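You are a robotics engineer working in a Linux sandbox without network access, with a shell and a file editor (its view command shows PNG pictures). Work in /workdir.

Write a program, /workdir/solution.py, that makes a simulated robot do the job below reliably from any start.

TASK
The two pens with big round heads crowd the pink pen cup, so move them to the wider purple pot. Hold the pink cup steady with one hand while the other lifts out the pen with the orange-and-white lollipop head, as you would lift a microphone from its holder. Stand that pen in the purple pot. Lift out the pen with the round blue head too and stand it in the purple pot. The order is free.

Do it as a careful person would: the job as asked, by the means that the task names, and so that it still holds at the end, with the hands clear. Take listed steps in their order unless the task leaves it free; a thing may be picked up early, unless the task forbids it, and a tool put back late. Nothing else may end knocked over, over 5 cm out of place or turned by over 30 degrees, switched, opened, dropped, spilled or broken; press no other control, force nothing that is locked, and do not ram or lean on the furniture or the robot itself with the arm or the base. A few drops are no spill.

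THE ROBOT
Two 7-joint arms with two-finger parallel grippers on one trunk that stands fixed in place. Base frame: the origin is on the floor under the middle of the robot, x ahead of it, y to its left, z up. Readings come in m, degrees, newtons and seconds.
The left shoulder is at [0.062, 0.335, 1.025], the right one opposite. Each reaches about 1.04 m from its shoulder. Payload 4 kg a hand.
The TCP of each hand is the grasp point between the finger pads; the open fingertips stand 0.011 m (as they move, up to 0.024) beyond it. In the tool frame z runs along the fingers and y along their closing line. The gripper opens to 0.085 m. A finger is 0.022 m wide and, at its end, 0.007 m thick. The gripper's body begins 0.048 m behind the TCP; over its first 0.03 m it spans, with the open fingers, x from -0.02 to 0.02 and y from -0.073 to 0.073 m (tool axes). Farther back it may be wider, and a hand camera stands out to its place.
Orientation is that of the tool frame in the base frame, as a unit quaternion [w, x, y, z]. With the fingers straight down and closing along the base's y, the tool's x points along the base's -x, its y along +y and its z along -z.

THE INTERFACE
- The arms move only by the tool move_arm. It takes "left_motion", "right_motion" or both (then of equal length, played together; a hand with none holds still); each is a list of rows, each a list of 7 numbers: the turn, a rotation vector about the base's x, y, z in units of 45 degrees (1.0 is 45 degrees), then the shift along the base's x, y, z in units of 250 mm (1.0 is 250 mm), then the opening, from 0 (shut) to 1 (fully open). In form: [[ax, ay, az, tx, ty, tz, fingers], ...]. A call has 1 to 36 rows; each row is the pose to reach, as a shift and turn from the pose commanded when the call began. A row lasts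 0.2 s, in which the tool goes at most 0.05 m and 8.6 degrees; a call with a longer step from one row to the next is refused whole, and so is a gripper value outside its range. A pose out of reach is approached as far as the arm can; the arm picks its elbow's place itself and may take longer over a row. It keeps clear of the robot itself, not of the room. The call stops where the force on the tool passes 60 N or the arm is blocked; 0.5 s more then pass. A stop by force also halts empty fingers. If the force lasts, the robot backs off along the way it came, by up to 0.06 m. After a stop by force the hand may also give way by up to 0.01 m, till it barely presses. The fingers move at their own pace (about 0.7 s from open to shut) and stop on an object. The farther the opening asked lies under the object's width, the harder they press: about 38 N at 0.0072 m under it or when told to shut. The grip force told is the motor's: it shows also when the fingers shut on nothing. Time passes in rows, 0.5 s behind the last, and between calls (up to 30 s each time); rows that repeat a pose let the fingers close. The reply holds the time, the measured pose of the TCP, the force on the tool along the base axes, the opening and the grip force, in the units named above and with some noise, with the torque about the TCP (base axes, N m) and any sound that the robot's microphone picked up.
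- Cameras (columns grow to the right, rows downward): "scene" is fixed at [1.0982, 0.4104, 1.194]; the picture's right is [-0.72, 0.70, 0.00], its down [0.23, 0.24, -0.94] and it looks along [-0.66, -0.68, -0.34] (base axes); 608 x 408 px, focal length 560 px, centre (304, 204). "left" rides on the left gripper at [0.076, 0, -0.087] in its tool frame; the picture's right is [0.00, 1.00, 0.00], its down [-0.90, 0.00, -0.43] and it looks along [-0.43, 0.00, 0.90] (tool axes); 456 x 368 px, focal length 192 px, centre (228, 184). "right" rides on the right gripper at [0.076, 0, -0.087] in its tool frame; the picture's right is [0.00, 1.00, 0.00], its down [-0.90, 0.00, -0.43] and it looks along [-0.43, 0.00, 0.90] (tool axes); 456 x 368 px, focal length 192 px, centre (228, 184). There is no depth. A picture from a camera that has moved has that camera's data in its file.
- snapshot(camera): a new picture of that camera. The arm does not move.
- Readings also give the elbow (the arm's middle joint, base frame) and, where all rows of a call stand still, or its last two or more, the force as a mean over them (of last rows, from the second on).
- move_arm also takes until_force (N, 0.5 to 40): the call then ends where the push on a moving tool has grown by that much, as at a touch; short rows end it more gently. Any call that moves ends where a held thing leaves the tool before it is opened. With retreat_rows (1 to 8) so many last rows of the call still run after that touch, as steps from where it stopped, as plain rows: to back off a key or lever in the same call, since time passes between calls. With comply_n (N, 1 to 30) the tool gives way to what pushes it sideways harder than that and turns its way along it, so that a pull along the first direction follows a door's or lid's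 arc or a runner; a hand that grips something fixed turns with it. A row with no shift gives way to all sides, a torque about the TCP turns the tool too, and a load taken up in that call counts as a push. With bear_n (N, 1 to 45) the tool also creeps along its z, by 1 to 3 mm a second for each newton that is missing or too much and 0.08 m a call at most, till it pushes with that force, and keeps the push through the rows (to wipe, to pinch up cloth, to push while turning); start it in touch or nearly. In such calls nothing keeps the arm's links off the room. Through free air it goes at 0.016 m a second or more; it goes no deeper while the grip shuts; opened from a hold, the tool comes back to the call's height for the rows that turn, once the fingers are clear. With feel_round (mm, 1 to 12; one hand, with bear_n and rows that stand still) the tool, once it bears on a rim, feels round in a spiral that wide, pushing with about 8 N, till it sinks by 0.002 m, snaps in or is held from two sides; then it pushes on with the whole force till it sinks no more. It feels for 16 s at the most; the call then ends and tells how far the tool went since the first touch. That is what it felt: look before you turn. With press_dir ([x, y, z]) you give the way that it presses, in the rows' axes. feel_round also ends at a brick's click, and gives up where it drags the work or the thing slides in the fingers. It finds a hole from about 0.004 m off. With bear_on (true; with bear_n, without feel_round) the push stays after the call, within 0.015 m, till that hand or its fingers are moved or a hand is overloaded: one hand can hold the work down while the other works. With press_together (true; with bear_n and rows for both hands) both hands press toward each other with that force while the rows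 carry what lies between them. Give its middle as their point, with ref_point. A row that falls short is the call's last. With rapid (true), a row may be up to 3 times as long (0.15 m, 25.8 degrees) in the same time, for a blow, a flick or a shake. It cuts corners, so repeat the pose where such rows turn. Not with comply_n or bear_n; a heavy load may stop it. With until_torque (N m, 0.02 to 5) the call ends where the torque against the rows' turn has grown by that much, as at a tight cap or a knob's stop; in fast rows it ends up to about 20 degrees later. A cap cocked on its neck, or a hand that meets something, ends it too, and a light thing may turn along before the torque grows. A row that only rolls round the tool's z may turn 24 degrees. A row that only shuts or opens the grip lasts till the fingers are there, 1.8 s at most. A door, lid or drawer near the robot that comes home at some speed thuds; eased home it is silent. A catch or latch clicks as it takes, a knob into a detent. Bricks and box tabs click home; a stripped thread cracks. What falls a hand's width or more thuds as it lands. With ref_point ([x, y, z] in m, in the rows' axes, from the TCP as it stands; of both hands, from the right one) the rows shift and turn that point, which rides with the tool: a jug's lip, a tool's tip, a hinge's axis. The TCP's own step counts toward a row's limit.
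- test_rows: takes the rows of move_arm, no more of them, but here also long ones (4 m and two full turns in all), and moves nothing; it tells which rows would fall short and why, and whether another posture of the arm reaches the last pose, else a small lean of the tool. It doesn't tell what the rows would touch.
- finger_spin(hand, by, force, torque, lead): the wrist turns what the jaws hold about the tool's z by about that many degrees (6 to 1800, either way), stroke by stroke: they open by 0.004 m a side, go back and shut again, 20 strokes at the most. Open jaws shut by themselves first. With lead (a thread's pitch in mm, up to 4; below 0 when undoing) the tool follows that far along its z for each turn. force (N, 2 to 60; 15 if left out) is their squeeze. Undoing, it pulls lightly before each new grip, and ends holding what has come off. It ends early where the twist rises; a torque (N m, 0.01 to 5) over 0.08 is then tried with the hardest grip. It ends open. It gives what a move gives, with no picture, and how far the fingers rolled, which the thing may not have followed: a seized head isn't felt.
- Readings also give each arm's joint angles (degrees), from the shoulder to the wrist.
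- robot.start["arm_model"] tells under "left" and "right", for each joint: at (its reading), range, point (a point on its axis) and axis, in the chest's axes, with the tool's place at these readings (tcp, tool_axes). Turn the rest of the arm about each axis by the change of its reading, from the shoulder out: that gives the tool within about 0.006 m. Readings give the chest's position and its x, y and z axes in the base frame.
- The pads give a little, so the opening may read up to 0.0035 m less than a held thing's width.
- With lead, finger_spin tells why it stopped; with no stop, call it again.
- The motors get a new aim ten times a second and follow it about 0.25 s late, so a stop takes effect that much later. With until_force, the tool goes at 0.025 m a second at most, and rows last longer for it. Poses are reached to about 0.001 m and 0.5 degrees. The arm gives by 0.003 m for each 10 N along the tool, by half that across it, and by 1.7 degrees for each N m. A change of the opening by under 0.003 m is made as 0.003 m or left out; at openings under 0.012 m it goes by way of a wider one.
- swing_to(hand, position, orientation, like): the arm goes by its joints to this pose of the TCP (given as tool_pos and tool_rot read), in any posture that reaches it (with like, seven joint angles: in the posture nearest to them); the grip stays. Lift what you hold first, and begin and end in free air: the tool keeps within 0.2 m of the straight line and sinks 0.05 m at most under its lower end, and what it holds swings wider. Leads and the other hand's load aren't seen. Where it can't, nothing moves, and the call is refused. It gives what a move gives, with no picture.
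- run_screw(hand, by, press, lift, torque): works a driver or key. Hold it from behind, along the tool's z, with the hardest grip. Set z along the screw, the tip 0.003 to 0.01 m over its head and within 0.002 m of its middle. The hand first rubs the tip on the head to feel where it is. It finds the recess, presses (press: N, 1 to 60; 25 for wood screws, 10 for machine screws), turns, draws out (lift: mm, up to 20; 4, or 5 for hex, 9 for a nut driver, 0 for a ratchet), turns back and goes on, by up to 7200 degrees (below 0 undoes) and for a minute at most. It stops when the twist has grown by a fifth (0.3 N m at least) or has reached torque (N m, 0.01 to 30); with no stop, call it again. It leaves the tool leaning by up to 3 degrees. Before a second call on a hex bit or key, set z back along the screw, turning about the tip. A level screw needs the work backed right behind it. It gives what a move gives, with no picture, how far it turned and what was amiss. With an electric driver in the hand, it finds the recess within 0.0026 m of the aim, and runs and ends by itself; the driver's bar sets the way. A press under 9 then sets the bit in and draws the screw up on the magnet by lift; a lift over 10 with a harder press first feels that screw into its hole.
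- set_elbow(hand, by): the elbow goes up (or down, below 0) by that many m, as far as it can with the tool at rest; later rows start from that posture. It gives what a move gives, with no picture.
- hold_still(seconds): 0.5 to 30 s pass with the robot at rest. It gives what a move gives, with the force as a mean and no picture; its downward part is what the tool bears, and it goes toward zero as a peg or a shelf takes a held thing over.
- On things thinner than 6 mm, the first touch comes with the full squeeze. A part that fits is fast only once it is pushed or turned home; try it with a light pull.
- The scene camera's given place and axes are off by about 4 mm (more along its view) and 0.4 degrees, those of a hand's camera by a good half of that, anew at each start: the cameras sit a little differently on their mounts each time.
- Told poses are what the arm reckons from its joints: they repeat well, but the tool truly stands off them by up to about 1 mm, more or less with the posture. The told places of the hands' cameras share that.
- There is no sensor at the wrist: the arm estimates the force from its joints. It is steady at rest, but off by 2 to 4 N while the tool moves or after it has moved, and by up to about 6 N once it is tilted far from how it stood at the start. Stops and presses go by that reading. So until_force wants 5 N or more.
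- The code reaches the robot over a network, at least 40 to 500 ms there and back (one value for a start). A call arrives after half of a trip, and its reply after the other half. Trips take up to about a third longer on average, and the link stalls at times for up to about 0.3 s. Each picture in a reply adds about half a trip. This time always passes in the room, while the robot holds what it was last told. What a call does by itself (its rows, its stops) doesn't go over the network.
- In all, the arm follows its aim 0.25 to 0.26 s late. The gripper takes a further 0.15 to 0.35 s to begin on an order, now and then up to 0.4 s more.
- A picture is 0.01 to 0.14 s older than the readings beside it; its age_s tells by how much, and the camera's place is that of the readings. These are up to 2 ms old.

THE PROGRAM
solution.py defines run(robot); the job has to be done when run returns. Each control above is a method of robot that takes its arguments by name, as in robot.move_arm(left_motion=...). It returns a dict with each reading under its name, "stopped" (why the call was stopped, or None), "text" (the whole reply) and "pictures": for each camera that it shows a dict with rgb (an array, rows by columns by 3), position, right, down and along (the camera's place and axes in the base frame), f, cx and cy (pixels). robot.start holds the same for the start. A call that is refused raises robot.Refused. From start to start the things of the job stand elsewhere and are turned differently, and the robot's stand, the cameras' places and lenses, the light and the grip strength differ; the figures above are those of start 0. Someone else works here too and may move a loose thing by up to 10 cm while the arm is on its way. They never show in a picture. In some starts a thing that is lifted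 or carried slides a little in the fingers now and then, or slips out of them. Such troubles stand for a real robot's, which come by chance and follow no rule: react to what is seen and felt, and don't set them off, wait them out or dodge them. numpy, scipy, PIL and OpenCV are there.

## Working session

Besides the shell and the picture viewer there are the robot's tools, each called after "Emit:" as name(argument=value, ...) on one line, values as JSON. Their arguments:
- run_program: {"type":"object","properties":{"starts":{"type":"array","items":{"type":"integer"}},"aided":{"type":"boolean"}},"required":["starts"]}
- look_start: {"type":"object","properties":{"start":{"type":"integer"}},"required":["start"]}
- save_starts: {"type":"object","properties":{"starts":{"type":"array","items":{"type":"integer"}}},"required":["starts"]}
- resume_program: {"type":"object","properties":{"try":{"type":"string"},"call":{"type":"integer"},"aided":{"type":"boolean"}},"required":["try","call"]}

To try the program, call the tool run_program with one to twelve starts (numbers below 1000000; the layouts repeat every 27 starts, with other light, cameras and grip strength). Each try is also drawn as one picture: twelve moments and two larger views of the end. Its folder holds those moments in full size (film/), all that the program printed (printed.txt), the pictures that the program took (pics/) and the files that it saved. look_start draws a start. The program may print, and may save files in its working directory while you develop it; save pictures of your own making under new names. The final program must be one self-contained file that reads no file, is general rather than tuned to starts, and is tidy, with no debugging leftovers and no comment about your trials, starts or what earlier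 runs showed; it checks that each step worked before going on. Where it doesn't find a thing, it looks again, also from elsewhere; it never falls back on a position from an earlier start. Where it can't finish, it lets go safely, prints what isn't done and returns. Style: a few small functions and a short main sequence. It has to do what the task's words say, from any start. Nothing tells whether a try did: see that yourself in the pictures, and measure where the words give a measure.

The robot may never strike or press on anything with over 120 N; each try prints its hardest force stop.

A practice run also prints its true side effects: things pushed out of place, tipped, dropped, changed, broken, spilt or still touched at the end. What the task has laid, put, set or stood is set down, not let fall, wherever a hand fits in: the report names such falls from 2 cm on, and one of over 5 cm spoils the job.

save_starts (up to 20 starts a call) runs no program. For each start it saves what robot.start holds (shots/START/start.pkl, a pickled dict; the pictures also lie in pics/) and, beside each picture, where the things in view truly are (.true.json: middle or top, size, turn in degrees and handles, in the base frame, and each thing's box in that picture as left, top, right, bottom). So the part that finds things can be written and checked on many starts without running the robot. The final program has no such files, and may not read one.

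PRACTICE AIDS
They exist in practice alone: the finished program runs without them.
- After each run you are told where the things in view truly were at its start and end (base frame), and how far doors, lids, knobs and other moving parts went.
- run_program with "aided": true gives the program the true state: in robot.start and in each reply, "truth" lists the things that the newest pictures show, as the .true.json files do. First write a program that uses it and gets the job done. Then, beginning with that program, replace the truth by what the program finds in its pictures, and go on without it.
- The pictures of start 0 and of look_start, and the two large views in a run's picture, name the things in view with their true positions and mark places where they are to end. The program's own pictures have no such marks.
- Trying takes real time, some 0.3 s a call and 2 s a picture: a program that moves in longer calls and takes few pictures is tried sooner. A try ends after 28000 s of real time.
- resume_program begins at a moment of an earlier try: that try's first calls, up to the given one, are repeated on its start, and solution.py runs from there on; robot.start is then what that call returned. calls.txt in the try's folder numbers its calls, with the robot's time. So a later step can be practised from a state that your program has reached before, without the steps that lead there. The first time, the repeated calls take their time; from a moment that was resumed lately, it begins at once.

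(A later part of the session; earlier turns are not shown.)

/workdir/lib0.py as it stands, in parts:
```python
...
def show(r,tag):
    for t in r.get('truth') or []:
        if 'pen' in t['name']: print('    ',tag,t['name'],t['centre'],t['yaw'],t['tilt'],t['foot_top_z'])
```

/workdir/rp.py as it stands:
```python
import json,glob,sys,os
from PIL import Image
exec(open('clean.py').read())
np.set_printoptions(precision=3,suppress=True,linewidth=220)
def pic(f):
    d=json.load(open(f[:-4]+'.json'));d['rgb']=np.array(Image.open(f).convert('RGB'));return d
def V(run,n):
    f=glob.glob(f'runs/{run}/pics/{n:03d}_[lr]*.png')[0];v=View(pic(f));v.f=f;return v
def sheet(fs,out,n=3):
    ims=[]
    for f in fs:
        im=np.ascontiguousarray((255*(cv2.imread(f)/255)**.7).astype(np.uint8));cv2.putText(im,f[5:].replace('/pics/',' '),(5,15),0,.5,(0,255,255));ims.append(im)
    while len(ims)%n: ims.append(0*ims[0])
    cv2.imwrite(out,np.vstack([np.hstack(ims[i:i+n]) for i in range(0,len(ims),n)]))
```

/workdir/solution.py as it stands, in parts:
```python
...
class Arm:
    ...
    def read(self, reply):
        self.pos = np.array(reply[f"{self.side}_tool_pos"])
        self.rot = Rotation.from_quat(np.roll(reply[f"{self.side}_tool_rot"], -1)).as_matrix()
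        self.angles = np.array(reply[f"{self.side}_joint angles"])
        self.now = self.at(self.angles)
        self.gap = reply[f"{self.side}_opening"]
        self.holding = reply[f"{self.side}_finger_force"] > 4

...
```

View /workdir/runs/028_start70020/film.png

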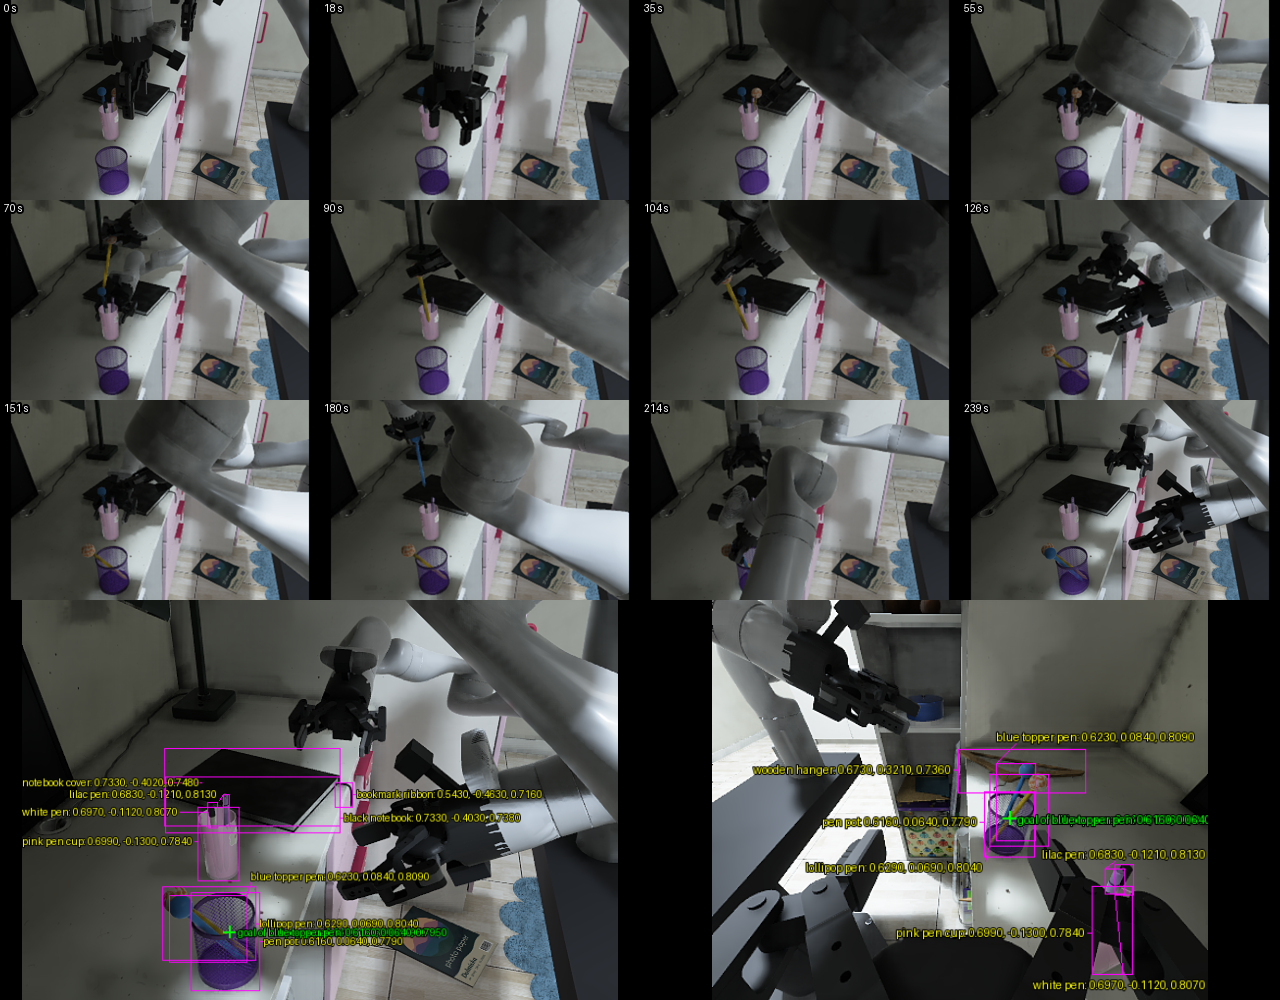

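View /workdir/runs/029_start70036/film.png

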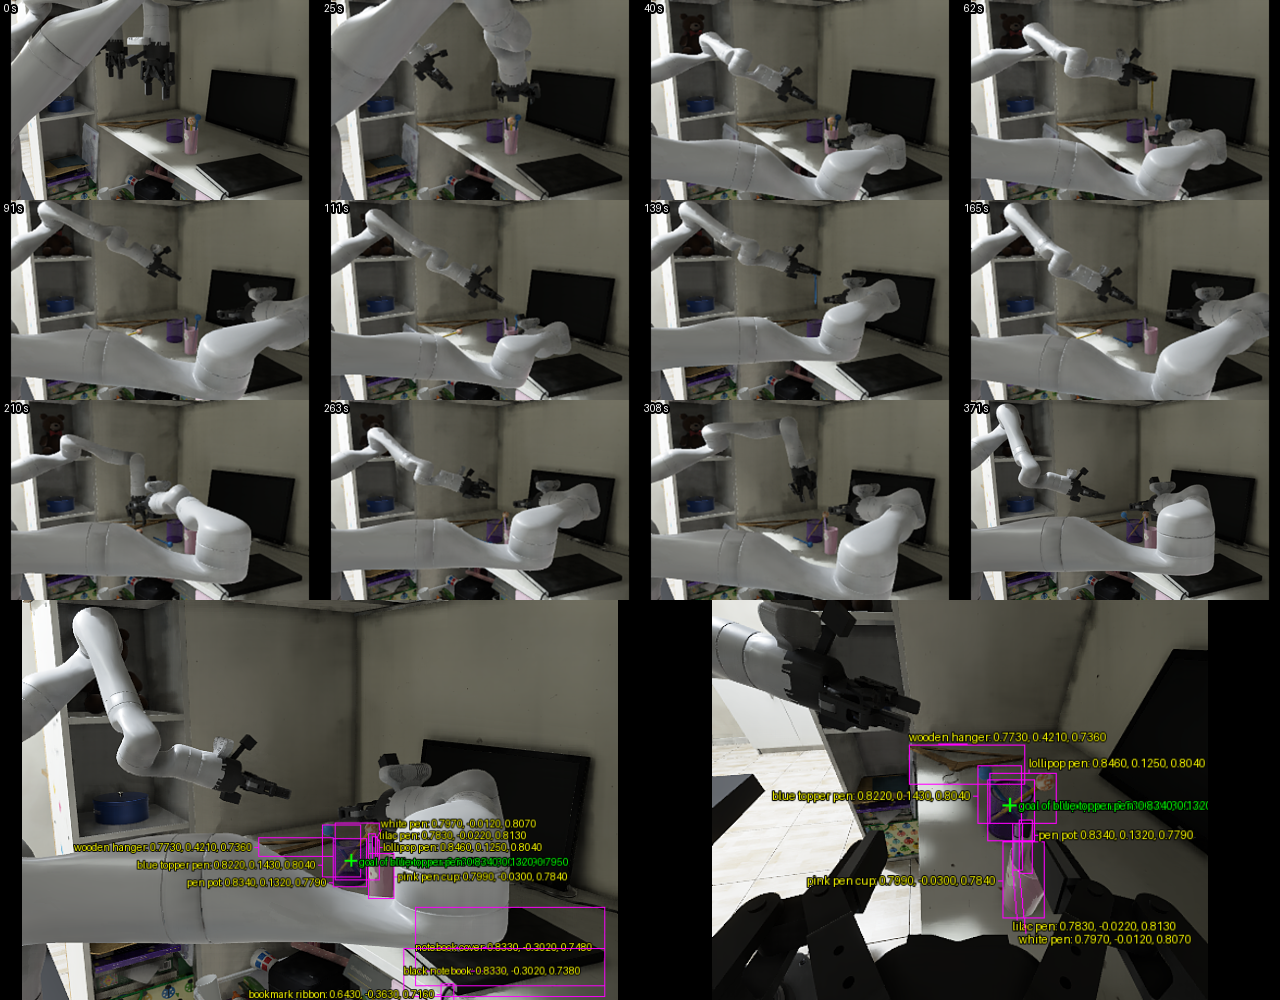

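```bash
cd /workdir && cmp solution.py final_v2.py && echo same && grep -n "truth\|open(\|pickle\|print\|^import\|^from" solution.py; python3 - <<'E'
exec(open('/workdir/rp.py').read())
fs=sorted(glob.glob('runs/029_start70036/pics/*_left.png'));print([os.path.basename(f)[:3] for f in fs])
sheet(fs[4:16],'pics/show.png',4)
E
```

```text
same
6:import contextlib
7:import itertools
8:from collections import namedtuple
10:import cv2
11:import numpy as np
12:from scipy.ndimage import map_coordinates
13:from scipy.spatial.transform import Rotation
788:            print(f"Not done: the {pen.name} does not stand in the {POT.name}.")
803:            print("Trouble:", trouble)
['000', '014', '024', '028', '038', '069', '072', '082', '114', '120', '129', '139', '150', '187', '196', '202', '215', '249']
```

View /workdir/pics/show.png

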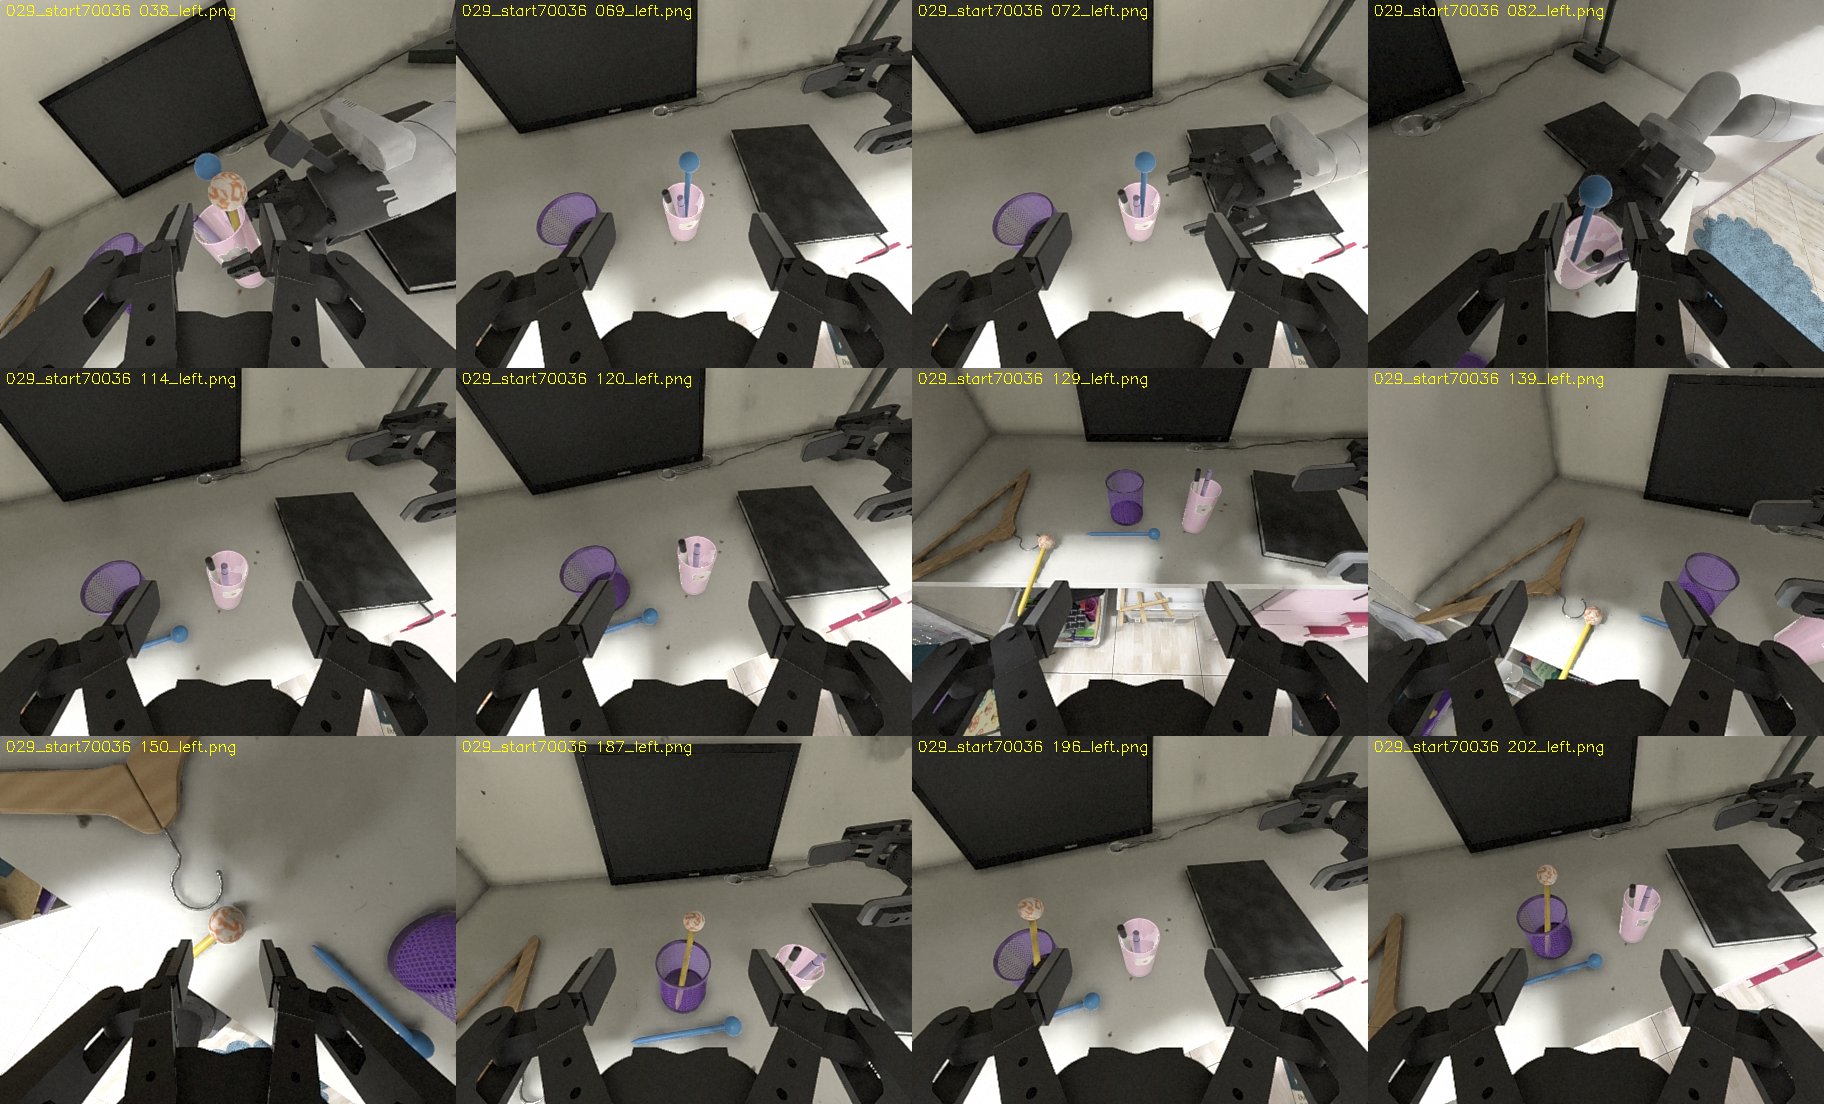

